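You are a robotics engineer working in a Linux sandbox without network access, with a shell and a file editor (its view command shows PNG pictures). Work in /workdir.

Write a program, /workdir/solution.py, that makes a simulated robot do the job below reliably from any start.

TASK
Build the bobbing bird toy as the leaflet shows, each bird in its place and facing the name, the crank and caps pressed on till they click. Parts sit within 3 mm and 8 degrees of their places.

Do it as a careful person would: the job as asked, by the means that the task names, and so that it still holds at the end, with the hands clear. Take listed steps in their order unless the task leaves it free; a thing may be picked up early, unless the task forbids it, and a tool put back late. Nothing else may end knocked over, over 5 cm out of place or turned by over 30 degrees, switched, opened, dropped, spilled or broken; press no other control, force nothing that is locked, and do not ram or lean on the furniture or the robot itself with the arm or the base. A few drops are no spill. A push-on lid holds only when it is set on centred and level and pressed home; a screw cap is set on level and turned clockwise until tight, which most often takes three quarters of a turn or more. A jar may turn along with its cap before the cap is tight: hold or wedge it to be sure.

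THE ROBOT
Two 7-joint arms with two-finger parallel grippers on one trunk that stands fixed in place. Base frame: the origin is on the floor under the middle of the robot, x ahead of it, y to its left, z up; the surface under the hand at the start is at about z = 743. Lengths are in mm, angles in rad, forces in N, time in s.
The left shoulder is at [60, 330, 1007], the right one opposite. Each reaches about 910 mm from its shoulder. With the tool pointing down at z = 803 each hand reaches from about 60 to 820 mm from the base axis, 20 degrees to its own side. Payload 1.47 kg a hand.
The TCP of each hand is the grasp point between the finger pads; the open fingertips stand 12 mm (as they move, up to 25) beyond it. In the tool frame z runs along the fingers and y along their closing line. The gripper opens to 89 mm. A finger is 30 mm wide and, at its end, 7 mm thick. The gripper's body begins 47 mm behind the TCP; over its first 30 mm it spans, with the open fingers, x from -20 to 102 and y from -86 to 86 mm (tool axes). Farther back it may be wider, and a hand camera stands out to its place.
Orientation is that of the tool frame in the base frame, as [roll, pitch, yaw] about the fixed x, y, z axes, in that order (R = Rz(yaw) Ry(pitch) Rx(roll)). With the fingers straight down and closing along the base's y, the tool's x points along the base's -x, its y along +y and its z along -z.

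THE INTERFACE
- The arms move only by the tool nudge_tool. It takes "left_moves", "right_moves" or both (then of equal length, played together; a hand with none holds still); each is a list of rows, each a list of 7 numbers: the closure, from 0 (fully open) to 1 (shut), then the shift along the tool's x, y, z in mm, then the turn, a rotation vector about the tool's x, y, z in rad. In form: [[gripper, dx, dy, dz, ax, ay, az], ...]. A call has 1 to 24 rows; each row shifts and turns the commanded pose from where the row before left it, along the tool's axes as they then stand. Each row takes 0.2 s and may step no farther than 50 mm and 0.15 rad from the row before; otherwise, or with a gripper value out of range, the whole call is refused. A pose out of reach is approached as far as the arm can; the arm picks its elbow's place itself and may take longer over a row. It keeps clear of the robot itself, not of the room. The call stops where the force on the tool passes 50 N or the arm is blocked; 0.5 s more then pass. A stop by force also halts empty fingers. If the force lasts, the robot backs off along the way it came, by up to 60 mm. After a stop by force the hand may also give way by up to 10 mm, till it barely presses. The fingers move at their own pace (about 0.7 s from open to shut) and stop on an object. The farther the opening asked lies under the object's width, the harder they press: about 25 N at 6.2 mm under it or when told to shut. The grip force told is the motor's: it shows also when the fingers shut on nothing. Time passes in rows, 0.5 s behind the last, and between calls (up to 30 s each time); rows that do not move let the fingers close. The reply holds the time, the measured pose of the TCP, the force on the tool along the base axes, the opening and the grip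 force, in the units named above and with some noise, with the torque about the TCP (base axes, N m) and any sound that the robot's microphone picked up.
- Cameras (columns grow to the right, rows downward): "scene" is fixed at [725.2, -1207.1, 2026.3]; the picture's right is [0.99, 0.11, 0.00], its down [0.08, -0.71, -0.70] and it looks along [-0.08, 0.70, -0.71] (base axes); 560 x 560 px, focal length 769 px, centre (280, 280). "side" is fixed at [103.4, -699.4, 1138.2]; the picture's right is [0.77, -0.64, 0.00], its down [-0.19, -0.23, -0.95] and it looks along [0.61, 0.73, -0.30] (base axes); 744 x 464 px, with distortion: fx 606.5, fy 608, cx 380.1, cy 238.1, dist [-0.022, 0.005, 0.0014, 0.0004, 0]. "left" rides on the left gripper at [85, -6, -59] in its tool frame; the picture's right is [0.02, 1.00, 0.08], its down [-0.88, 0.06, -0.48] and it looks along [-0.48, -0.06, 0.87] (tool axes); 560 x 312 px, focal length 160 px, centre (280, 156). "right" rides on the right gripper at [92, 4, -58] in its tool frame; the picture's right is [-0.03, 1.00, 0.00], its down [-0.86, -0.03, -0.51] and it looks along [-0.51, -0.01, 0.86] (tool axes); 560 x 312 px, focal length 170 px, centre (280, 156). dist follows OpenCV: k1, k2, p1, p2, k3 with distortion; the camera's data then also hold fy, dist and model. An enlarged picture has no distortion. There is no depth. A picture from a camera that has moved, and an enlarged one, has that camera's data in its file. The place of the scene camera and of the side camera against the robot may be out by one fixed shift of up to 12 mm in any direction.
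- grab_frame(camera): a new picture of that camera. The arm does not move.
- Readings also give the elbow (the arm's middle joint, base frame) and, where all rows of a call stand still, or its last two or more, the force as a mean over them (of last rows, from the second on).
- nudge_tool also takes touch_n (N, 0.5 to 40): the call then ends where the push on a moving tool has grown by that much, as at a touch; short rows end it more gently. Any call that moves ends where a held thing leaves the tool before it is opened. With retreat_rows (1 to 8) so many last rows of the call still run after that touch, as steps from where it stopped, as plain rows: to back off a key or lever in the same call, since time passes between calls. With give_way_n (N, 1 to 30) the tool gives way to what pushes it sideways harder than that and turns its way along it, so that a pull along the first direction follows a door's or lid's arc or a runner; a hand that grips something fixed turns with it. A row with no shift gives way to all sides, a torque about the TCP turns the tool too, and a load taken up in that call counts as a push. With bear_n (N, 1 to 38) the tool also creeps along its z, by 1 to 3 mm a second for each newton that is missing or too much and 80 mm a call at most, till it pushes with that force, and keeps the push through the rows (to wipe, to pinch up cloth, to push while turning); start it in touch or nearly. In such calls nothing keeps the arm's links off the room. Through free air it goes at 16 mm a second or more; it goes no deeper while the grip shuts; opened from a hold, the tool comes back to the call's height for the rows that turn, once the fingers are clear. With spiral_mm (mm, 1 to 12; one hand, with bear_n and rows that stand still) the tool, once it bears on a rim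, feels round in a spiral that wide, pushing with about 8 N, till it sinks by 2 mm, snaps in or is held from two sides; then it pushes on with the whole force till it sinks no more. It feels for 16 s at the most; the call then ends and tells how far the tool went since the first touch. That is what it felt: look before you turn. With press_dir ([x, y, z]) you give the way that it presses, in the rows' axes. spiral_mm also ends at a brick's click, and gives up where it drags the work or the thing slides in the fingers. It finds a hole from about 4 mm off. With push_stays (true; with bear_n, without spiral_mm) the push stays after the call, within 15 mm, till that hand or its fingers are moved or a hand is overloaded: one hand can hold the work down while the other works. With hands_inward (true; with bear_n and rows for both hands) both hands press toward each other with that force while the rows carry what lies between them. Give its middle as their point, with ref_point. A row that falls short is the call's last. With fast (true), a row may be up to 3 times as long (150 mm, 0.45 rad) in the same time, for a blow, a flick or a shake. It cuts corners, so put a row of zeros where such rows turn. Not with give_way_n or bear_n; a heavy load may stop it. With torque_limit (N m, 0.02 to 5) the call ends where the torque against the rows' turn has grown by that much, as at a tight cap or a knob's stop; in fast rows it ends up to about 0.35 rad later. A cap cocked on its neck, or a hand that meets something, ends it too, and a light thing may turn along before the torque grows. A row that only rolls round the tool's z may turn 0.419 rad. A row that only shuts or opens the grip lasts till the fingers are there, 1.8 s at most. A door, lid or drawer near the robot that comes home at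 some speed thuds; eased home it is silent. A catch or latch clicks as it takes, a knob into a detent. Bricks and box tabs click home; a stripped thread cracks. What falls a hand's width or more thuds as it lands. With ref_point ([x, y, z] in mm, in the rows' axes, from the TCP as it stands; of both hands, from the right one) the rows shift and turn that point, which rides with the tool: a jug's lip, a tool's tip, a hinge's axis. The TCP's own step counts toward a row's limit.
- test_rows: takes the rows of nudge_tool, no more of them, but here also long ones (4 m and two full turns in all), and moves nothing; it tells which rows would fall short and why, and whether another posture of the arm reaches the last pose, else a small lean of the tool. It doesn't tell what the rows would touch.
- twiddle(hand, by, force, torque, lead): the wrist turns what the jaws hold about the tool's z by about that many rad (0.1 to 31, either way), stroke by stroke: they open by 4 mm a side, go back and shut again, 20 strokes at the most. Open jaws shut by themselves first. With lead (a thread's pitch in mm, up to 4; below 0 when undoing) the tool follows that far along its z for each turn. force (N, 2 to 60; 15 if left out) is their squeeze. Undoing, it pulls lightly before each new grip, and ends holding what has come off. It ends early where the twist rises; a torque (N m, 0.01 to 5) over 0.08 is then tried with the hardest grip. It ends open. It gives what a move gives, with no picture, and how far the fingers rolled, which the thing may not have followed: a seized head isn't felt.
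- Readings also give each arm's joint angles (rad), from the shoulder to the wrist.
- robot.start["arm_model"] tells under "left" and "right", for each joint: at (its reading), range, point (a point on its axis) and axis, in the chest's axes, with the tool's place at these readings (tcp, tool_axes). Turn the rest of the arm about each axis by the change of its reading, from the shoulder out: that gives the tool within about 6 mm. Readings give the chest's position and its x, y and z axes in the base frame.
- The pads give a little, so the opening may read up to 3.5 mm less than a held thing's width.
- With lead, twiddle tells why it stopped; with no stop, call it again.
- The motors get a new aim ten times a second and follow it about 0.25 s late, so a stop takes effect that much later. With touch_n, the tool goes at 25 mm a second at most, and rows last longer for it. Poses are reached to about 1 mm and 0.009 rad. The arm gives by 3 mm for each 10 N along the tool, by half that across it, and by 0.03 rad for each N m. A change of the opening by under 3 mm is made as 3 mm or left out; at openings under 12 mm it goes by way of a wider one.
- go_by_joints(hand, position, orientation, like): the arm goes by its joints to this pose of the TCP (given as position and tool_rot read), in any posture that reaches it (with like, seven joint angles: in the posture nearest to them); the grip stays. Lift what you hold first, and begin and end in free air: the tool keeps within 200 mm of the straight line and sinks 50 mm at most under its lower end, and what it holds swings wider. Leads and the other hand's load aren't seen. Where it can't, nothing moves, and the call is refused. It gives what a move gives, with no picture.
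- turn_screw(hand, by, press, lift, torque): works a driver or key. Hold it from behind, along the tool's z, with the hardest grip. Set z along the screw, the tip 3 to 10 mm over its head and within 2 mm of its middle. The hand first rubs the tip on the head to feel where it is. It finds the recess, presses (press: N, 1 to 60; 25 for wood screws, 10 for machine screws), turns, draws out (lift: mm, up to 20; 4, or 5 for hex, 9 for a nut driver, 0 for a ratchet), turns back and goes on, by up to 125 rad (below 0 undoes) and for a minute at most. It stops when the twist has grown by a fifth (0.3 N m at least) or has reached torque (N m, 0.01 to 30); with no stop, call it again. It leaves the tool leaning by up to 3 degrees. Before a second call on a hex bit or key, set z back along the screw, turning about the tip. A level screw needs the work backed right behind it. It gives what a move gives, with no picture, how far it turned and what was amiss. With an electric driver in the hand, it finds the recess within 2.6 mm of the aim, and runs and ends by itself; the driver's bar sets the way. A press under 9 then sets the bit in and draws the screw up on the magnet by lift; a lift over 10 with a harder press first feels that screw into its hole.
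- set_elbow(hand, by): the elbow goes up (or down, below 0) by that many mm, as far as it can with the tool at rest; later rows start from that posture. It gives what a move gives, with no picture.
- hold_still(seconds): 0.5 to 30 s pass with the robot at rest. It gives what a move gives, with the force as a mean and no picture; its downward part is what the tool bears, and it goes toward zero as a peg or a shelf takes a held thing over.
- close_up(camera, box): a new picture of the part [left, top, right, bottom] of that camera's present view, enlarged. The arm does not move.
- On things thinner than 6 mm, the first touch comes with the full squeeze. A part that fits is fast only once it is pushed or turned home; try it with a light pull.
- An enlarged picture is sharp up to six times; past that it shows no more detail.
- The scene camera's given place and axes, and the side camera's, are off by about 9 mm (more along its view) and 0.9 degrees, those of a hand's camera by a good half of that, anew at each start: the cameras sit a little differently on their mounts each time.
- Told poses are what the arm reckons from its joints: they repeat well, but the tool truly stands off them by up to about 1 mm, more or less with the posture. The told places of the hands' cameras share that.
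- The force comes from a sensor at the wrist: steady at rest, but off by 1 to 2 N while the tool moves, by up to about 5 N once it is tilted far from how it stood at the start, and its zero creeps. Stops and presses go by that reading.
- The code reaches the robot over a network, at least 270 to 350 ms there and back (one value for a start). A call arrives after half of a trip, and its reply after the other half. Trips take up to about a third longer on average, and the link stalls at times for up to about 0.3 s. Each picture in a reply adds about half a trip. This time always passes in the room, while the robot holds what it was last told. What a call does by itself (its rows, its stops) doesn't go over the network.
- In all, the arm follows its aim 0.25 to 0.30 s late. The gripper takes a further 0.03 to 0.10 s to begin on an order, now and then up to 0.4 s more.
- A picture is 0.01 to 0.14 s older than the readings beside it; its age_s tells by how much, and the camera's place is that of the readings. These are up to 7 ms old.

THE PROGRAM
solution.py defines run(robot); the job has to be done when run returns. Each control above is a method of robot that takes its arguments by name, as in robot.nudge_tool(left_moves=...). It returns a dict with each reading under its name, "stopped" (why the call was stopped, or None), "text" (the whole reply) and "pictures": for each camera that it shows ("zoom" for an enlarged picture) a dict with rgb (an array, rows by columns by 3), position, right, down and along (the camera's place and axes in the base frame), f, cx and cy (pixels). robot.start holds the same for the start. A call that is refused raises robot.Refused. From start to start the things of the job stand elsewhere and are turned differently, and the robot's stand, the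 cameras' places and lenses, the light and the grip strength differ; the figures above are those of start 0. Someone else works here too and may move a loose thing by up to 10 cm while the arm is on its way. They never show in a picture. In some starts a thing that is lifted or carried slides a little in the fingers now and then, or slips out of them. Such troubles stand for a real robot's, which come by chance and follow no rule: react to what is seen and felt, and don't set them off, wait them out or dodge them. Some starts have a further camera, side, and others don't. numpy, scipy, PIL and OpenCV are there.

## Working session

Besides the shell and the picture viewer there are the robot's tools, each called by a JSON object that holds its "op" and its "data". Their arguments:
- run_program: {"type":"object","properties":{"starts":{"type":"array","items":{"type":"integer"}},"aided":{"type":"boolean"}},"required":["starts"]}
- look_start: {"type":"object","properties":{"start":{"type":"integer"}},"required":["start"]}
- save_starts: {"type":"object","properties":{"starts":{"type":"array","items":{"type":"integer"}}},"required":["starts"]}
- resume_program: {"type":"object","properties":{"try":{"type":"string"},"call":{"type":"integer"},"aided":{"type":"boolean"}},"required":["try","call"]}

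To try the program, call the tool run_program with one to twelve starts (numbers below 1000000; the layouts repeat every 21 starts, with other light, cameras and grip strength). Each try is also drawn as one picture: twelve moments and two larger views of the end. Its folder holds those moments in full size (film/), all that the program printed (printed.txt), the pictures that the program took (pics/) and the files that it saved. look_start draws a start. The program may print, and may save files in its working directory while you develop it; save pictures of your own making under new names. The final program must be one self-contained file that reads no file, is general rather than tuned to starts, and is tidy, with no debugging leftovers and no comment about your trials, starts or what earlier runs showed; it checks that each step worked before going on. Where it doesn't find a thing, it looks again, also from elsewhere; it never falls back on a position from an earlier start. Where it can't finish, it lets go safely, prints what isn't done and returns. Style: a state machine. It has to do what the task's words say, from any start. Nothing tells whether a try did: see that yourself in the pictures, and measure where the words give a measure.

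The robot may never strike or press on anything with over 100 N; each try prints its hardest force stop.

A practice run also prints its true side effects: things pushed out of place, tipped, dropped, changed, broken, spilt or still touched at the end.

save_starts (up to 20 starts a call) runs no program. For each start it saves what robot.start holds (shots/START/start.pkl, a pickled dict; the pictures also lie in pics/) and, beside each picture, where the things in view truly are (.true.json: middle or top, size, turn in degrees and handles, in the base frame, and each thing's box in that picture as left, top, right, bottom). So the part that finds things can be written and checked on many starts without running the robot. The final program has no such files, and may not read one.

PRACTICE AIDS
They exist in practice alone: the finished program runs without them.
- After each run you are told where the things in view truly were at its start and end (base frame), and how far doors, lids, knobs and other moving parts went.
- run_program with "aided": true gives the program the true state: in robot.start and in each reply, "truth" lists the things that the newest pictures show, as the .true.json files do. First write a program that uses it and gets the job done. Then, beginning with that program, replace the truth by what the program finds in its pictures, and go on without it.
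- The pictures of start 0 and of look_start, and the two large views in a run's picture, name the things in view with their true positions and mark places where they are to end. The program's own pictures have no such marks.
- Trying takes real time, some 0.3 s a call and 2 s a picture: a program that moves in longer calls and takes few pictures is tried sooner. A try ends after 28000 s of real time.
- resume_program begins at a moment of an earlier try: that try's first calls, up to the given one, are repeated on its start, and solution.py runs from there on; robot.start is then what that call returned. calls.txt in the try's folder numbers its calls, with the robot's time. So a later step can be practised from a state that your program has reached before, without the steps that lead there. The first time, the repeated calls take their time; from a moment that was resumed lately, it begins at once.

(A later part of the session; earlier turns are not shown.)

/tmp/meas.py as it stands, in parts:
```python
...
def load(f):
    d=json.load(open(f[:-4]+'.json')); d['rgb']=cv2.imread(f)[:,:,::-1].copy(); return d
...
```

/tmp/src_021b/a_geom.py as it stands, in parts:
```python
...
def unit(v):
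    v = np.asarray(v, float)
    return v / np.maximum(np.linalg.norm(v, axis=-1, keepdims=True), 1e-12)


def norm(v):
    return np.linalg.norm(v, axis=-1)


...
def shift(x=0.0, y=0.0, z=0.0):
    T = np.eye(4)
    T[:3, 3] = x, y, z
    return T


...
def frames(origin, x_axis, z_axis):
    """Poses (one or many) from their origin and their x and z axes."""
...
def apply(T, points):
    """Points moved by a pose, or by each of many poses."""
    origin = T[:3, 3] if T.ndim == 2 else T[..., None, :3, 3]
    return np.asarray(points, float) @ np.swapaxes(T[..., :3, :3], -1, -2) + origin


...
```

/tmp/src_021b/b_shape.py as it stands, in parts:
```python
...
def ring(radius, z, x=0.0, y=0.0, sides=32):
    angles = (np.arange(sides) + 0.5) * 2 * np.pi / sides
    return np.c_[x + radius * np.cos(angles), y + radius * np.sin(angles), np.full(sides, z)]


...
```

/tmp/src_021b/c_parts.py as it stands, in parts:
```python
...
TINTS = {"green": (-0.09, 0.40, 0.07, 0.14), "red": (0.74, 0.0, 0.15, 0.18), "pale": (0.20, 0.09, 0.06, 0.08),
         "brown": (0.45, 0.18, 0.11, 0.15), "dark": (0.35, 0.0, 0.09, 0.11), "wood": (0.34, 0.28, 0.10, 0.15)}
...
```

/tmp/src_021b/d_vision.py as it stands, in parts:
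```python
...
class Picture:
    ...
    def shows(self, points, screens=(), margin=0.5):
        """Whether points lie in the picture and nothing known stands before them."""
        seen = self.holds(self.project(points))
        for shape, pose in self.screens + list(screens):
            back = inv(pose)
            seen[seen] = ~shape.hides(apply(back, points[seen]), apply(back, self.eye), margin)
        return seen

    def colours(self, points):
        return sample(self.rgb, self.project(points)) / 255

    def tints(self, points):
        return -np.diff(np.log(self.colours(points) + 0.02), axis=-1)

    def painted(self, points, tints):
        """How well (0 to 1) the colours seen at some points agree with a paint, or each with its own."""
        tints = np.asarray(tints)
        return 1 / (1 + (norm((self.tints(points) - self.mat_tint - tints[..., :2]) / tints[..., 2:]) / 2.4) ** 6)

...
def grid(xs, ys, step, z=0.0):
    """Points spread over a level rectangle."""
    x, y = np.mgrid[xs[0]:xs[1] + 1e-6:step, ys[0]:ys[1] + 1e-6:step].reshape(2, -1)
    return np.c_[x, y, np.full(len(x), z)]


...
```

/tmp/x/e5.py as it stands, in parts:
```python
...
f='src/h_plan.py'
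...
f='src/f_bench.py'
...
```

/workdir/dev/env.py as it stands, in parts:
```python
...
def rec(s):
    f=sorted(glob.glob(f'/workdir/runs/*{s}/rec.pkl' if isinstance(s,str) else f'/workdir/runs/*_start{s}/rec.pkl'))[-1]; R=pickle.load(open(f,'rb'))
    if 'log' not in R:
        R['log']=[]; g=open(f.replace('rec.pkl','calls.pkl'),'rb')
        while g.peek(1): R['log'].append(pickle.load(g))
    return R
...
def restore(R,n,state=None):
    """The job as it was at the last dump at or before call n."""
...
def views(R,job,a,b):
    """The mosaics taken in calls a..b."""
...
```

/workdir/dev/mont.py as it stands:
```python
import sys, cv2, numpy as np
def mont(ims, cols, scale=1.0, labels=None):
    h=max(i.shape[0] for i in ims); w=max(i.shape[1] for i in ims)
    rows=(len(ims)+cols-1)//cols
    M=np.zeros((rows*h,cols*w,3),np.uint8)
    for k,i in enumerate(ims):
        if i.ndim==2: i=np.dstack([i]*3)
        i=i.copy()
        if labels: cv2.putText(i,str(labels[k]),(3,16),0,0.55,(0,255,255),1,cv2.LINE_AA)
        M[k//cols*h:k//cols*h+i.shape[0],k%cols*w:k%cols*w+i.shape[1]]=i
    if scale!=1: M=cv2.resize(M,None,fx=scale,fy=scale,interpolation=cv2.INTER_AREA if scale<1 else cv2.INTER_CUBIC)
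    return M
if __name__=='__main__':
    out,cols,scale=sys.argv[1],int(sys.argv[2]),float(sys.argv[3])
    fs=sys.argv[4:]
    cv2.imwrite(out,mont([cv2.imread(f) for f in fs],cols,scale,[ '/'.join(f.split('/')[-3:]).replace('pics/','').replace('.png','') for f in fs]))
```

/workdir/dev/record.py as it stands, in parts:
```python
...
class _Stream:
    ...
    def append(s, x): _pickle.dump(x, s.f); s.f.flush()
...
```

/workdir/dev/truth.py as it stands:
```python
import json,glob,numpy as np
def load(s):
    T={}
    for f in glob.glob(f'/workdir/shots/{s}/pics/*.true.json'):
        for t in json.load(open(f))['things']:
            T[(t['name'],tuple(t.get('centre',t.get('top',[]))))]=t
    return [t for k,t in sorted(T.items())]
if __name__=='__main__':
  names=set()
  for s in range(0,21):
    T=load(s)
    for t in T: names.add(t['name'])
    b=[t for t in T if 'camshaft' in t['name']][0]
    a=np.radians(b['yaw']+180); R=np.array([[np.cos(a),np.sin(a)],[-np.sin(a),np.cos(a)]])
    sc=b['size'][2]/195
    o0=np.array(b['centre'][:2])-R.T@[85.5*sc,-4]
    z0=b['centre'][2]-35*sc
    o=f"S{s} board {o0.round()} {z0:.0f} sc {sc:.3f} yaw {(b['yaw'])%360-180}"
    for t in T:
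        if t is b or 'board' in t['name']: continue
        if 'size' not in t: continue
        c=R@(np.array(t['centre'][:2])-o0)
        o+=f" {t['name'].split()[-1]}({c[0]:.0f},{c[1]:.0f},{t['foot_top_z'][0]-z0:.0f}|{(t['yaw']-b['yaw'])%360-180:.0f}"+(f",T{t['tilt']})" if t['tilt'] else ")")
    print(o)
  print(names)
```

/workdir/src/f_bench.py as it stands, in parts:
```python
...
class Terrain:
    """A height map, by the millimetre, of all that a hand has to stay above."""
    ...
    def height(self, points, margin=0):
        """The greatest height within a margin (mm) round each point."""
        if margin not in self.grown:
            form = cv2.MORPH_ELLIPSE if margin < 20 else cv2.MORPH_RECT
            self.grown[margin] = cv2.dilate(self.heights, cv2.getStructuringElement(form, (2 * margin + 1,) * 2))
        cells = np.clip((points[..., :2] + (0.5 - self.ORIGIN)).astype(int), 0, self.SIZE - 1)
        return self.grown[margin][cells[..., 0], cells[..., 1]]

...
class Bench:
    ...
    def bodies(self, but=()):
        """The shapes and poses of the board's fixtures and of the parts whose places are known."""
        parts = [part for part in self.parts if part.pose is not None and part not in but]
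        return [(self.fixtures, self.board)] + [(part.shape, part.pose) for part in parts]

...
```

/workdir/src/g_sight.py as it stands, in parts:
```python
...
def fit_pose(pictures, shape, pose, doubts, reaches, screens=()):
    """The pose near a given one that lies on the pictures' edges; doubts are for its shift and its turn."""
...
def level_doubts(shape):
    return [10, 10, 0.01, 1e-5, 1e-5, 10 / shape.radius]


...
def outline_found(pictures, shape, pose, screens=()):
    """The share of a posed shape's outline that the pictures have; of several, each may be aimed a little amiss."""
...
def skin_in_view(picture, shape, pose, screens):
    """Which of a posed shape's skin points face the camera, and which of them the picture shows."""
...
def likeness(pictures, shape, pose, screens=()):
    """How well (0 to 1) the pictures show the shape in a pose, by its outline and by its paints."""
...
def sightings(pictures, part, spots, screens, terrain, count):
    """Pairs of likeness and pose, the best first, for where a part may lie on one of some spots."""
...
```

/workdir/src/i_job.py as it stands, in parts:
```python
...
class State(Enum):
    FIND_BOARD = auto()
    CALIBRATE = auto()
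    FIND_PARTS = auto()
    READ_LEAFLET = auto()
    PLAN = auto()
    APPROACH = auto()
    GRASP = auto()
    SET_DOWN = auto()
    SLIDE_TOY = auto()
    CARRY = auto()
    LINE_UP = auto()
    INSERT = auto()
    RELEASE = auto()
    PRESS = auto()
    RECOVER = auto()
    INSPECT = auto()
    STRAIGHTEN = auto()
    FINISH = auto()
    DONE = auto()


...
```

```bash
cd /workdir && sed -n 264,380p runs/024_start155/log.txt | cut -c1-190; ls runs/024_start155 | grep -E "s(195|213|262|26[0-9]|27[0-9]|28[0-9]|291|425|437|686|699)"
```

```text
[192] == PLAN
[192] == PLAN
[192] hold cap 0.9 False left [ -0.44  -0.89  -0.15   0.23   0.05  -0.97 778.16 232.66 786.47] False
[192] == APPROACH
  [193] 371s nudge l [683.9, 144.3, 942.0] F[-0.6, 0.0, 0.1] gap 27.5  
  [194] 373s go_by l [775.9, 228.8, 855.7] F[-1.0, 0.5, -0.2] gap 27.5  
[195] refit cap 0.84 [ 0.29 -0.78 -0.  ] [-0.  0.  0.]
[195] == GRASP
  [196] 377s nudge l [779.2, 232.1, 785.8] F[-0.4, 0.3, -0.3] gap 27.5 {'touch_n': 5} 
[196] grasp [-0.44  0.43 -0.83]
  [197] 379s nudge l [779.6, 232.5, 786.8] F[0.0, 0.7, 1.3] gap 17.6  
  [198] 381s nudge l [779.6, 231.9, 856.2] F[-0.3, 0.3, -0.2] gap 0.0  {'stopped': 'stopped in row 6 (left hand): the held thing left the tool; the commanded pose is now the ', 'stopped in r
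[198] TROUBLE the left hand was stopped: stopped in row 6 (left hand): the held thing left the tool; the commanded pose is now the measured one
[198] == RECOVER
  [199] 384s nudge l [780.6, 232.3, 906.5] F[-0.3, 0.4, -0.4] gap 0.0  
  [200] 385s nudge r [430.4, -294.2, 1054.8] F[-0.2, 1.2, 0.2] gap 49.6  
  [201] 386s nudge l [780.5, 232.4, 906.1] F[-0.5, 0.3, -0.4] gap 88.8  
  [202] 388s go_by l [660.5, 167.1, 992.1] F[-0.6, 0.8, 0.3] gap 88.8  
  [205] 391s go_by l [735.9, 296.6, 1012.0] F[0.3, -0.4, 0.3] gap 88.8  
  [208] 394s go_by l [671.4, 236.6, 989.2] F[-0.5, 0.7, -0.5] gap 88.8  
[210] refit frame 0.81 [-0.31 -1.04 -0.  ] [ 0.    0.   -0.07]
[210] refit rod 0.87 [-0.13 -0.87  1.67] [0.07 0.09 4.34]
[210] refit rod 0.76 [ 0.03 -0.22  0.09] [ 0.67 -0.78 -1.49]
[210] refit rod 0.77 [-0.72 -0.42 -0.03] [-0.5   0.35  0.36]
[210] refit cap 0.06 [-2.25  1.95  3.13] [16.56  3.28  2.75]
[210] found cap 0.81 [782.18 248.68 763.7 ] [-0. -0. -1.] [ 0.98  0.21 -0.  ]
[210] == PLAN
[210] hold cap 5.09 False left [ -0.21   0.98  -0.     0.17   0.04  -0.98 783.01 248.86 786.68] [ -0.71   0.71   0.   528.09  -4.28 763.7 ]
[210] == APPROACH
  [211] 406s nudge l [671.6, 236.5, 989.0] F[-0.3, 0.7, -0.9] gap 27.5  
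  [212] 411s go_by l [782.8, 248.9, 856.7] F[-0.4, 0.6, -0.2] gap 27.5  
[213] refit cap 0.93 [0.55 1.64 0.  ] [-0.    0.    0.57]
[213] == GRASP
  [214] 416s nudge l [783.3, 249.6, 786.6] F[-0.3, 0.4, -0.2] gap 27.5 {'touch_n': 5} 
[214] grasp [-0.47  0.83  0.01]
  [215] 418s nudge l [783.2, 249.7, 786.7] F[-0.5, 0.6, 0.1] gap 17.6  
  [216] 420s nudge l [783.3, 249.6, 857.5] F[-0.4, 0.3, 0.0] gap 0.0  {'stopped': 'stopped in row 6 (left hand): the held thing left the tool; the commanded pose is now the ', 'stopped in ro
[216] TROUBLE the left hand was stopped: stopped in row 6 (left hand): the held thing left the tool; the commanded pose is now the measured one
[216] == RECOVER
  [217] 422s nudge l [783.5, 248.9, 907.9] F[-0.2, 0.5, -0.6] gap 0.0  
  [218] 423s nudge r [430.5, -294.5, 1054.6] F[-0.3, 1.1, 0.6] gap 49.6  
  [219] 425s nudge l [783.3, 248.7, 908.3] F[-0.3, 0.4, -0.3] gap 88.8  
  [220] 428s go_by l [700.4, 302.1, 1001.3] F[0.3, 0.2, -0.3] gap 88.8  
  [223] 432s go_by l [722.7, 349.1, 994.8] F[0.3, -0.2, 0.3] gap 88.8  
  [226] 435s go_by l [703.2, 147.5, 987.0] F[-1.1, 0.5, -1.0] gap 88.8  
[228] refit frame 0.89 [-0.16 -0.28 -0.  ] [ 0.  0. -0.]
[228] refit rod 0.87 [-0.26  0.1  -0.68] [-0.22 -0.29 -1.66]
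[228] refit rod 0.79 [-0.63 -0.77 -0.35] [-1.48  0.98  0.5 ]
[228] refit rod 0.83 [ 0.04  0.34 -0.21] [ 0.43 -0.64 -1.5 ]
[228] refit cap 0.18 [-2.58 -1.36 11.84] [ 21.12 -16.67 -13.49]
  [229] 441s nudge l [703.2, 147.5, 987.2] F[-1.5, 0.6, -1.1] gap 88.8  
  [230] 445s go_by l [474.0, 140.2, 948.8] F[-0.6, 0.5, -1.1] gap 88.8  
  [234] 451s go_by l [645.1, 151.7, 1016.6] F[-1.4, 0.7, -0.9] gap 88.8  
  [239] 456s go_by l [631.8, 324.6, 1018.9] F[0.3, -0.1, 0.2] gap 88.8  
  [244] 464s go_by l [430.0, 346.5, 1055.0] F[0.2, 0.0, 0.1] gap 88.8  
  [245] 466s nudge r [430.4, -294.4, 1054.6] F[-0.1, 1.0, 0.2] gap 88.4  
  [246] 468s go_by r [592.9, -233.3, 1027.4] F[-0.4, -0.1, 0.0] gap 88.4  
  [251] 473s go_by r [596.9, -129.9, 1043.2] F[-0.4, 0.5, -0.1] gap 88.4  
  [256] 479s go_by r [520.5, -317.6, 985.0] F[-0.2, 1.7, 0.7] gap 88.4  
[258] found cap 0.8 [807.21 251.13 763.72] [-0.85  0.15 -0.5 ] [ 0.51 -0.   -0.86]
[258] == PLAN
[258] hold cap 25.69 False left [  0.1   -0.99   0.06   0.35  -0.02  -0.94 799.03 251.52 785.57] [  0.     0.    -1.   521.09   2.72 774.57]
[258] == APPROACH
  [259] 494s go_by r [430.9, -293.8, 1054.7] F[-0.2, 1.2, 0.3] gap 88.4  
  [260] 496s nudge l [430.1, 346.5, 1054.9] F[0.0, 0.1, -0.2] gap 27.9  
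  [261] 499s go_by l [798.6, 252.9, 855.0] F[-0.3, 0.4, -0.8] gap 27.9  
[262] refit cap 0.87 [ 1.79  0.52 -0.  ] [-0.    0.    6.15]
[262] == GRASP
  [263] 503s nudge l [801.8, 251.3, 785.6] F[-0.3, 0.6, -0.5] gap 27.9 {'touch_n': 5} 
[263] grasp [-0.93 -0.07 -0.32]
  [264] 505s nudge l [801.9, 251.4, 785.3] F[-0.5, 0.3, -0.2] gap 18.1  
  [265] 507s nudge l [801.2, 251.5, 855.3] F[-0.6, 0.4, -0.5] gap 18.1  
[266] in hand cap 0.94 0.17 [-1.98  0.66  1.15] [ 0.96  7.3  -0.07] SLID
[266] == SET_DOWN
  [267] 510s nudge l [802.2, 252.0, 915.1] F[-0.4, 0.5, -0.7] gap 18.1  
  [268] 511s go_by l [527.6, -3.0, 915.6] F[-1.3, 0.6, -0.1] gap 18.1  
  [269] 515s nudge l [527.7, -2.9, 856.0] F[-1.4, 0.3, 0.2] gap 18.1 {'touch_n': 10} 
[270] in hand cap 0.98 0.17 [-0.42 -0.08  0.36] [0.23 0.05 0.13] 
  [271] 520s nudge l [529.3, -3.0, 785.9] F[-1.3, 0.6, 0.2] gap 18.1 {'touch_n': 4} {'stopped': 'stopped in row 19 (left hand): the force on the tool changed by as much as was asked; the ', 
  [272] 522s nudge l [530.1, -2.6, 786.0] F[-1.6, 0.4, 0.3] gap 18.1  
  [273] 523s nudge l [530.3, -2.8, 786.1] F[-1.4, 0.8, 0.0] gap 27.9  
  [274] 525s nudge l [531.2, -2.8, 855.9] F[-1.5, 0.5, 0.0] gap 27.9  
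[275] refit cap 0.99 [ 3.28 -1.25 -0.  ] [ 0.    0.   -3.67]
[275] == PLAN
[275] hold cap 8.3 False right [ -0.75  -0.66  -0.     0.57  -0.65  -0.5  514.04  13.21 783.99] [ -0.5    0.87   0.   526.04  -5.85 774.7 ]
[275] == APPROACH
  [276] 536s go_by l [429.9, 345.9, 1054.6] F[0.2, 0.0, 0.1] gap 27.9  
  [277] 538s nudge r [430.3, -293.8, 1055.0] F[-0.2, 1.4, 0.4] gap 27.5  
  [278] 541s go_by r [514.7, 14.0, 854.2] F[-0.8, 0.7, -1.1] gap 27.5  
[279] refit cap 1.0 [-0.35 -0.32  0.  ] [-0.  0.  0.]
[279] == GRASP
  [280] 546s nudge r [514.6, 12.8, 784.1] F[-1.0, 0.6, -1.3] gap 27.5 {'touch_n': 5} 
[280] grasp [-0.43  0.63 -0.53]
  [281] 547s nudge r [514.5, 12.8, 784.2] F[-0.8, 0.5, -1.4] gap 18.1  
  [282] 549s nudge r [514.7, 12.2, 854.1] F[-0.9, 0.5, -1.2] gap 18.1  
[283] in hand cap 0.96 0.17 [-0.29 -0.39 -0.11] [-0.02 -0.03 -0.26] 
[283] == SET_DOWN
  [284] 552s go_by r [447.3, -14.9, 795.4] F[-0.3, 0.2, -0.5] gap 18.1  
  [285] 554s go_by r [527.5, -16.8, 859.7] F[-0.4, 0.5, 0.3] gap 18.1  
[286] in hand cap 0.89 0.17 [-1.27 -0.38  0.44] [-0.19  3.21 -0.7 ] SLID
  [287] 561s nudge r [528.2, -18.3, 785.7] F[0.1, 0.7, 2.4] gap 18.1 {'touch_n': 4} 
  [288] 562s nudge r [527.9, -18.4, 785.7] F[0.1, 1.1, 3.0] gap 18.1  
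  [289] 563s nudge r [528.2, -18.2, 786.2] F[0.1, 1.2, 3.8] gap 27.9  
  [290] 565s nudge r [521.8, -21.6, 855.0] F[-0.6, 0.9, 0.4] gap 27.9  
[291] refit cap 0.07 [-0.63 -0.1  -0.  ] [  0.     0.   -13.86]
[291] TROUBLE the cap isn't where it should be
[291] == RECOVER
  [292] 567s nudge l [430.0, 346.1, 1054.6] F[0.0, 0.1, -0.2] gap 27.9  
  [293] 570s nudge r [521.4, -21.8, 905.7] F[-0.5, 0.8, 0.6] gap 27.9  
  [294] 571s nudge r [521.2, -21.8, 905.0] F[-0.5, 0.9, 0.0] gap 88.8  
  [295] 575s go_by r [544.2, -101.8, 1016.3] F[-0.5, 0.3, -0.4] gap 88.8  
  [298] 578s go_by r [492.9, -137.9, 1004.9] F[-0.4, 1.7, 0.6] gap 88.8  
  [301] 582s go_by r [506.0, 83.1, 1024.0] F[-0.3, 1.0, -0.7] gap 88.8  
[303] refit frame 0.89 [1.08 0.51 0.  ] [-0.    0.    0.07]
[303] refit green bird 0.86 [-0.67 -0.83  0.69] [ 0.17 -0.17  2.43]
[303] refit cap 0.56 [  9.6    4.09 -13.9 ] [-8.04 23.22  1.8 ]
  [304] 594s go_by r [430.4, -293.7, 1054.8] F[-0.3, 1.4, 0.2] gap 88.8  
s195_048.jpg
s213_062.jpg
s262_076.jpg
s266_077.jpg
s270_078.jpg
s275_079.jpg
s279_080.jpg
s283_081.jpg
s286_082.jpg
s291_083.jpg
s425_092.jpg
s437_093.jpg
s437_094.jpg
s437_095.jpg
s437_096.jpg
s437_097.jpg
s437_098.jpg
s437_099.jpg
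s686_105.jpg
s699_106.jpg
s699_107.jpg
s699_108.jpg
s699_109.jpg
s699_110.jpg
s699_111.jpg
s699_112.jpg
```

```bash
cd /workdir/runs/024_start155 && python ../../dev/mont.py /tmp/m.png 4 0.6 s195_048.jpg s213_062.jpg s262_076.jpg s266_077.jpg s270_078.jpg s275_079.jpg s279_080.jpg s283_081.jpg s286_082.jpg s291_083.jpg s425_092.jpg s686_105.jpg s437_097.jpg s437_098.jpg s437_099.jpg s699_112.jpg; python -c "
import cv2; print(cv2.imread('/tmp/m.png').shape)"
```

```text
(1174, 1106, 3)
```

View /tmp/m.png

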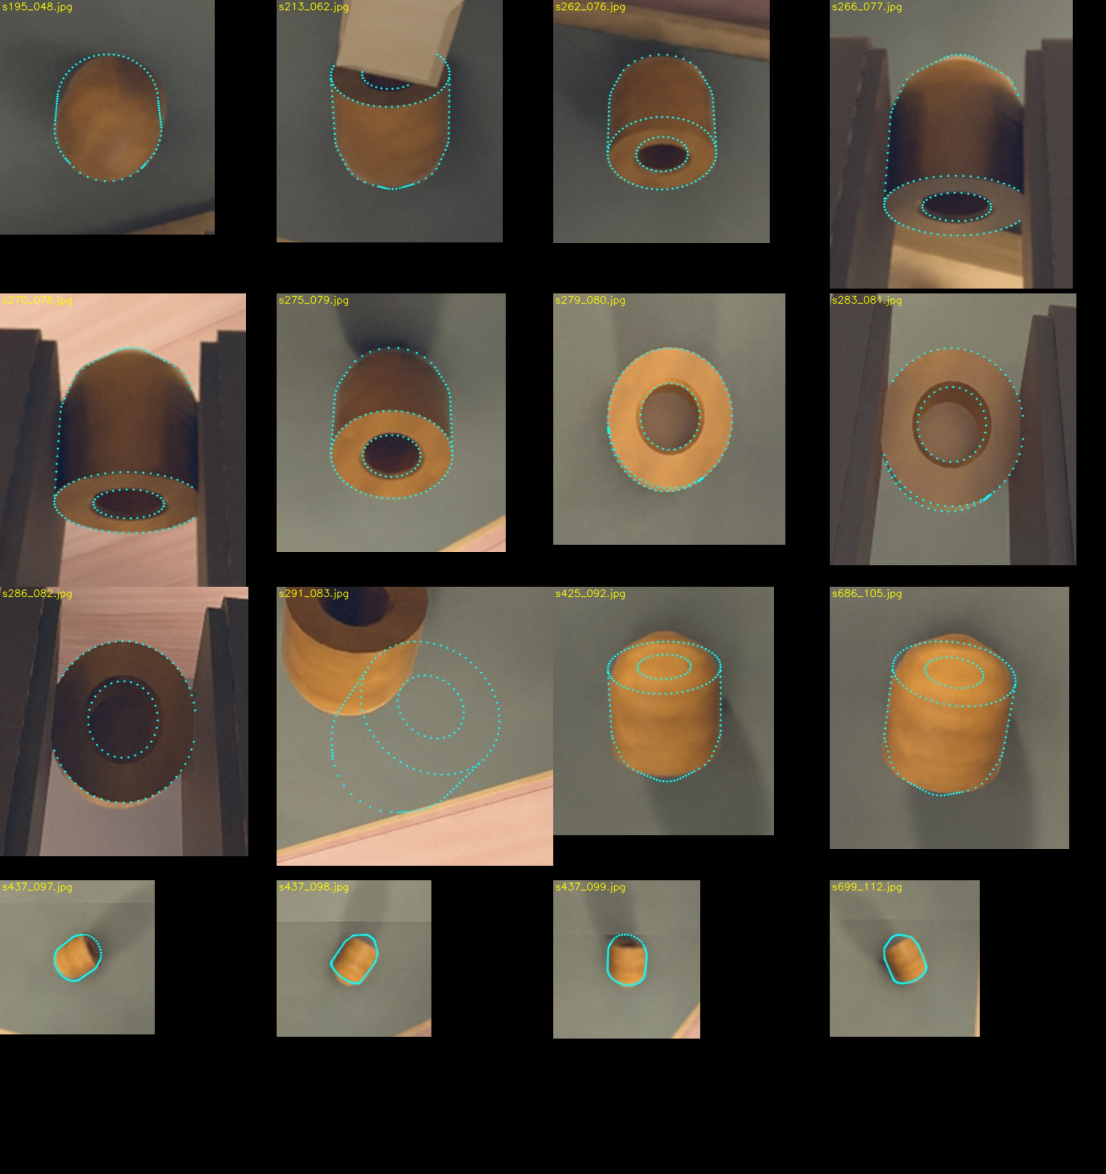

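```bash
cd /workdir && cat > /tmp/t2.py <<'EOF'
import sys; sys.dont_write_bytecode=True
exec(open('/workdir/dev/env.py').read())
R=rec('024_start155'); job=restore(R,291,'RECOVER'); b=job.bench; cap=job.hold.part; sh=cap.shape
print([a.mat_tint for a in b.arms], TINTS['brown'])
pose=frames((0,0,0),-Z,unit((-0.5,0.87,0))); pose=shift(*np.array([531,7,763.7])-apply(pose,sh.centre))@pose
for a,c in ((292,303),(304,335),(425,425),(426,437),(686,686),(688,699)):
    P=[p for p in views(R,job,a,c) if p.shows(apply(pose,sh.corners)).mean()>.5]; scr=b.bodies([cap])
    q=fit_pose(P,sh,pose,level_doubts(sh),(6,3,2,1),scr)
    print(a,len(P),apply(q,sh.centre),'outline',outline_found(P,sh,q,scr),'like',likeness(P,sh,q,scr))
    for p in P:
        s=apply(q,sh.skin)[skin_in_view(p,sh,q,scr)[1]]
        if not len(s): continue
        m=apply(q,sh.centre)*[1,1,0]+ring(35,755)
        print('   ',p.side,'tint',np.median(p.tints(s)-p.mat_tint,0),'painted',p.painted(s,TINTS['brown']).mean().round(2),'local mat',np.median(p.tints(m)-p.mat_tint,0),'rgb',np.median(p.colours(s),0))
P=views(R,job,292,303); cap.pose=None
spots=grid((400,660),(-120,120),2); spots[:,2]=b.floor.height(spots)
for s,q in sightings(P,cap,spots[spots[:,2]>750],b.bodies(),Terrain(b.floor.heights,b.bodies()),1)[:8]: print(round(s,2),apply(q,sh.centre),q[:3,2])
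EOF
python /tmp/t2.py
```

```text
[array([0.01, 0.15]), array([0.02, 0.16])] (0.45, 0.18, 0.11, 0.15)
292 3 [530.49   6.38 763.7 ] outline 0.873694987018924 like 0.571554112154615
    right tint [0.44 0.67] painted 0.27 local mat [0.   0.01] rgb [0.76 0.47 0.19]
    right tint [0.44 0.69] painted 0.26 local mat [-0.    0.01] rgb [0.69 0.44 0.17]
    right tint [0.44 0.7 ] painted 0.23 local mat [0. 0.] rgb [0.79 0.49 0.19]
304 5 [530.41   6.85 763.7 ] outline 0.9126622143619417 like 0.7722695857356976
    left tint [0.41 0.52] painted 0.53 local mat [-0.    0.02] rgb [0.69 0.45 0.2 ]
    left tint [0.43 0.57] painted 0.45 local mat [0.01 0.03] rgb [0.55 0.34 0.15]
    right tint [0.4  0.42] painted 0.51 local mat [-0.    0.01] rgb [0.49 0.3  0.15]
    right tint [0.43 0.49] painted 0.45 local mat [-0.    0.01] rgb [0.54 0.35 0.15]
    right tint [0.44 0.68] painted 0.26 local mat [0.   0.01] rgb [0.76 0.47 0.18]
425 1 [531.46   8.22 763.7 ] outline 1.0 like 0.6197799065805303
    left tint [0.45 0.7 ] painted 0.22 local mat [-0.01 -0.  ] rgb [0.61 0.38 0.15]
426 3 [530.18   7.7  763.7 ] outline 0.8534758160765523 like 0.656113321152597
    left tint [0.41 0.54] painted 0.48 local mat [0.   0.02] rgb [0.64 0.41 0.17]
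    left tint [0.43 0.69] painted 0.28 local mat [0.   0.02] rgb [0.73 0.45 0.18]
    left tint [0.44 0.67] painted 0.29 local mat [-0.    0.02] rgb [0.74 0.47 0.19]
686 1 [530.24   6.4  763.7 ] outline 1.0 like 0.6039016039417526
    right tint [0.45 0.69] painted 0.2 local mat [-0.   -0.01] rgb [0.64 0.4  0.16]
688 3 [530.04   7.58 763.7 ] outline 0.8905660710871528 like 0.6833985069578102
    left tint [0.42 0.55] painted 0.49 local mat [0.01 0.03] rgb [0.53 0.34 0.14]
    left tint [0.43 0.7 ] painted 0.24 local mat [0.01 0.02] rgb [0.76 0.48 0.19]
    left tint [0.43 0.66] painted 0.33 local mat [0.01 0.02] rgb [0.69 0.44 0.18]
0.25 [534.99  -1.27 763.7 ] [ 0.53 -0.85  0.  ]
0.24 [533.68   1.8  761.18] [-0.38  0.06  0.92]
0.21 [535.06  -0.87 761.35] [ 0.5  -0.87  0.  ]
0.18 [535.07   0.84 764.67] [-0.  0.  1.]
0.15 [533.88   0.75 764.67] [-0. -0. -1.]
0.13 [533.61   1.58 763.03] [-0.11  0.01 -0.99]
0.07 [585.97 -18.46 764.67] [-0.  0. -1.]
0.07 [589.35 -19.55 763.8 ] [ 0.36  0.04 -0.93]
```

```bash
cd /workdir && nproc && ls -d runs/*/rec.pkl | wc -l && cat > /tmp/t3.py <<'EOF'
import sys; sys.dont_write_bytecode=True
exec(open('/workdir/dev/env.py').read())
from multiprocessing import Pool
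cv2.setNumThreads(1)
def one(s):
    try:
        R=rec(s); ks=[k for k in R['keep'] if isinstance(k,tuple)]
        n=[k[0] for k in ks if k[1]=='READ_LEAFLET'][0]; job=restore(R,n,'READ_LEAFLET'); b=job.bench; out=[]
        def add(p,part,b,tag):
            seen=skin_in_view(p,part.shape,part.pose,b.bodies([part]))[1]; sk=apply(part.pose,part.shape.skin)
            for paint in set(part.shape.paints):
                m=seen&(part.shape.paints==paint)
                if m.sum()>15:
                    i=np.flatnonzero(m); i=i[np.linspace(0,len(i)-1,40).astype(int)]
                    out.append((s,tag,part.kind,str(paint),p.colours(sk[i]),p.mat_tint))
        for p in views(R,job,8,n):
            for part in b.parts:
                if part.pose is not None: add(p,part,b,'far')
        for k in ks:
            if k[1]=='GRASP':
                K=R['keep'][k]
                for part,q in zip(b.parts,K['parts']): part.pose=q[2]
                add(views(R,job,k[0],k[0])[0],b.parts[K['hold'][1]],b,'near')
        return out
    except Exception as e: print(s,repr(e)[:80]); return []
runs=[f.split('/')[-2] for f in sorted(glob.glob('/workdir/runs/*/rec.pkl'))]
with Pool(3) as P: D=sum(P.map(one,runs,1),[])
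pickle.dump(D,open('/tmp/tints.pkl','wb')); print(len(D),len({d[0] for d in D}))
EOF
time OMP_NUM_THREADS=1 python /tmp/t3.py
```

```text
2
62
010_start4 IndexError('list index out of range')
012_start1 IndexError('list index out of range')
012_start14 IndexError('list index out of range')
014_start22 IndexError('list index out of range')
014_start29 IndexError('list index out of range')
014_start35 IndexError('list index out of range')
015_start33 IndexError('list index out of range')
015_start36 IndexError('list index out of range')
015_start40 IndexError('list index out of range')
016_start37 IndexError('list index out of range')
016_start47 IndexError('list index out of range')
017_start84 IndexError('list index out of range')
017_start91 IndexError('list index out of range')
017_start95 IndexError('list index out of range')
019_start95 IndexError('list index out of range')
021_start128 IndexError('list index out of range')
021_start136 IndexError('list index out of range')
021_start141 IndexError('list index out of range')
024_start151 IndexError('list index out of range')
024_start154 IndexError('list index out of range')
024_start159 IndexError('list index out of range')
011_start31 IndexError('list index out of range')
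012_start0 IndexError('list index out of range')
012_start26 IndexError('list index out of range')
014_start27 IndexError('list index out of range')
014_start33 IndexError('list index out of range')
015_start32 IndexError('list index out of range')
015_start37 IndexError('list index out of range')
015_start39 IndexError('list index out of range')
016_start32 IndexError('list index out of range')
016_start39 IndexError('list index out of range')
016_start41 IndexError('list index out of range')
017_start100 IndexError('list index out of range')
017_start89 IndexError('list index out of range')
017_start97 IndexError('list index out of range')
020_start95 IndexError('list index out of range')
021_start132 IndexError('list index out of range')
021_start140 IndexError('list index out of range')
022_start145 IndexError('list index out of range')
023_start145 IndexError('list index out of range')
024_start147 IndexError('list index out of range')
024_start155 IndexError('list index out of range')
011_start28 IndexError('list index out of range')
012_start12 IndexError('list index out of range')
012_start23 IndexError('list index out of range')
014_start24 IndexError('list index out of range')
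014_start30 IndexError('list index out of range')
014_start44 IndexError('list index out of range')
015_start34 IndexError('list index out of range')
015_start38 IndexError('list index out of range')
016_start33 IndexError('list index out of range')
016_start40 IndexError('list index out of range')
016_start70 IndexError('list index out of range')
017_start88 IndexError('list index out of range')
017_start94 IndexError('list index out of range')
017_start99 IndexError('list index out of range')
021_start129 IndexError('list index out of range')
021_start137 IndexError('list index out of range')
021_start145 IndexError('list index out of range')
024_start152 IndexError('list index out of range')
024_start158 IndexError('list index out of range')
024_start160 IndexError('list index out of range')
0 0
real	0m2.831s
user	0m1.520s
sys	0m2.691s
```

```bash
cd /workdir && grep -n "def DUMP" -A6 dev/record.py | cut -c1-200; sed -i "s/if k\[1\]=='READ_LEAFLET'\]\[0\]; job=restore(R,n,'READ_LEAFLET')/if k[1]=='PLAN'][0]; job=restore(R,n,'PLAN')/; s/Pool(3)/Pool(2)/" /tmp/t3.py; time OMP_NUM_THREADS=1 python /tmp/t3.py 2>&1 | tail -12
```

```text
49:def DUMP(job, state):
50-    if state.name not in ('PLAN', 'GRASP', 'CARRY', 'LINE_UP', 'INSERT', 'RECOVER', 'CHECK', 'INSPECT', 'PRESS', 'FIND_PARTS', 'SET_DOWN'): return
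51-    b = job.bench; idx = lambda p: None if p is None else b.parts.index(p)
52-    KEEP[_REC.n, state.name] = _pickle.loads(_pickle.dumps(dict(board=b.board, scale=b.scale, parts=[(p.kind, p.paint if p.kind == 'bird' else None, p.pose, p.in_hand) for p in b.parts],
53-        arms=[(a.mount, a.told_mount, a.mat_tint, a.closure, idx(a.load), a.shoulder, a.lens.f) for a in b.arms], goal=job.goal,
54-        steps=job.steps and [(s.name, idx(s.part), s.loose) for s in job.steps], step=job.step and job.steps.index(job.step),
55-        hold=job.hold and (job.hold.cost, idx(job.hold.part), b.arms.index(job.hold.arm), *job.hold[3:]))))
11823 62
real	0m48.734s
user	1m31.464s
sys	0m1.812s
```

```bash
cd /workdir && cat > /tmp/t4.py <<'EOF'
import pickle,numpy as np,cv2
D=pickle.load(open('/tmp/tints.pkl','rb'))
TINTS = {"green": (-0.09, 0.40, 0.07, 0.14), "red": (0.74, 0.0, 0.15, 0.18), "pale": (0.20, 0.09, 0.06, 0.08),
         "brown": (0.45, 0.18, 0.11, 0.15), "dark": (0.35, 0.0, 0.09, 0.11), "wood": (0.34, 0.28, 0.10, 0.15)}
groups=[('cap','brown'),('rod','pale'),('bird','pale'),('bird','green'),('bird','red'),('camshaft','red'),('deck','dark'),('crank','dark'),('frame','wood')]
ims=[]
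for g in groups:
    im=np.full((400,400,3),255,np.uint8); px=lambda t:(int(100+t[0]*220),int(270-t[1]*220))
    for v in np.arange(-1,2,.2): cv2.line(im,px((v,-2)),px((v,2)),(225,)*3 if abs(v)>.01 else (0,0,0)); cv2.line(im,px((-2,v)),px((2,v)),(225,)*3 if abs(v)>.01 else (0,0,0))
    T=np.array(TINTS[g[1]]); P=[]
    for s,tag,k,p,c,m in D:
        if (k,p)==g:
            t=-np.diff(np.log(c+.02),axis=-1)-m; br=np.median(c.max(1)); P.append(np.mean(1/(1+(np.linalg.norm((t-T[:2])/T[2:],axis=1)/2.4)**6)))
            cv2.circle(im,px(np.median(t,0)),2 if tag=='near' else 1,(int(255*(1-br)),0,int(255*br)),-1)
    cv2.ellipse(im,px(T),(int(T[2]*2.4*220),int(T[3]*2.4*220)),0,0,360,(0,160,0)); cv2.putText(im,str(g),(120,390),0,.6,(0,0,0)); ims.append(im)
    print(g,len(P),np.percentile(P,[0.5,2,5,20,50]).round(2))
cv2.imwrite('/tmp/m.png',np.vstack([np.hstack(ims[k:k+3]) for k in (0,3,6)]))
EOF
python /tmp/t4.py
```

```text
('cap', 'brown') 1131 [0.56 0.66 0.74 0.85 0.92]
('rod', 'pale') 1316 [0.43 0.59 0.72 0.89 0.97]
('bird', 'pale') 438 [0.55 0.61 0.67 0.75 0.8 ]
('bird', 'green') 556 [0.07 0.22 0.3  0.56 0.7 ]
('bird', 'red') 432 [0.18 0.35 0.4  0.59 0.74]
('camshaft', 'red') 1125 [0.37 0.5  0.56 0.72 0.82]
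('deck', 'dark') 860 [0.1  0.28 0.5  0.75 0.89]
('crank', 'dark') 727 [0.41 0.52 0.57 0.74 0.86]
('frame', 'wood') 1307 [0.7  0.83 0.9  0.95 0.98]
```

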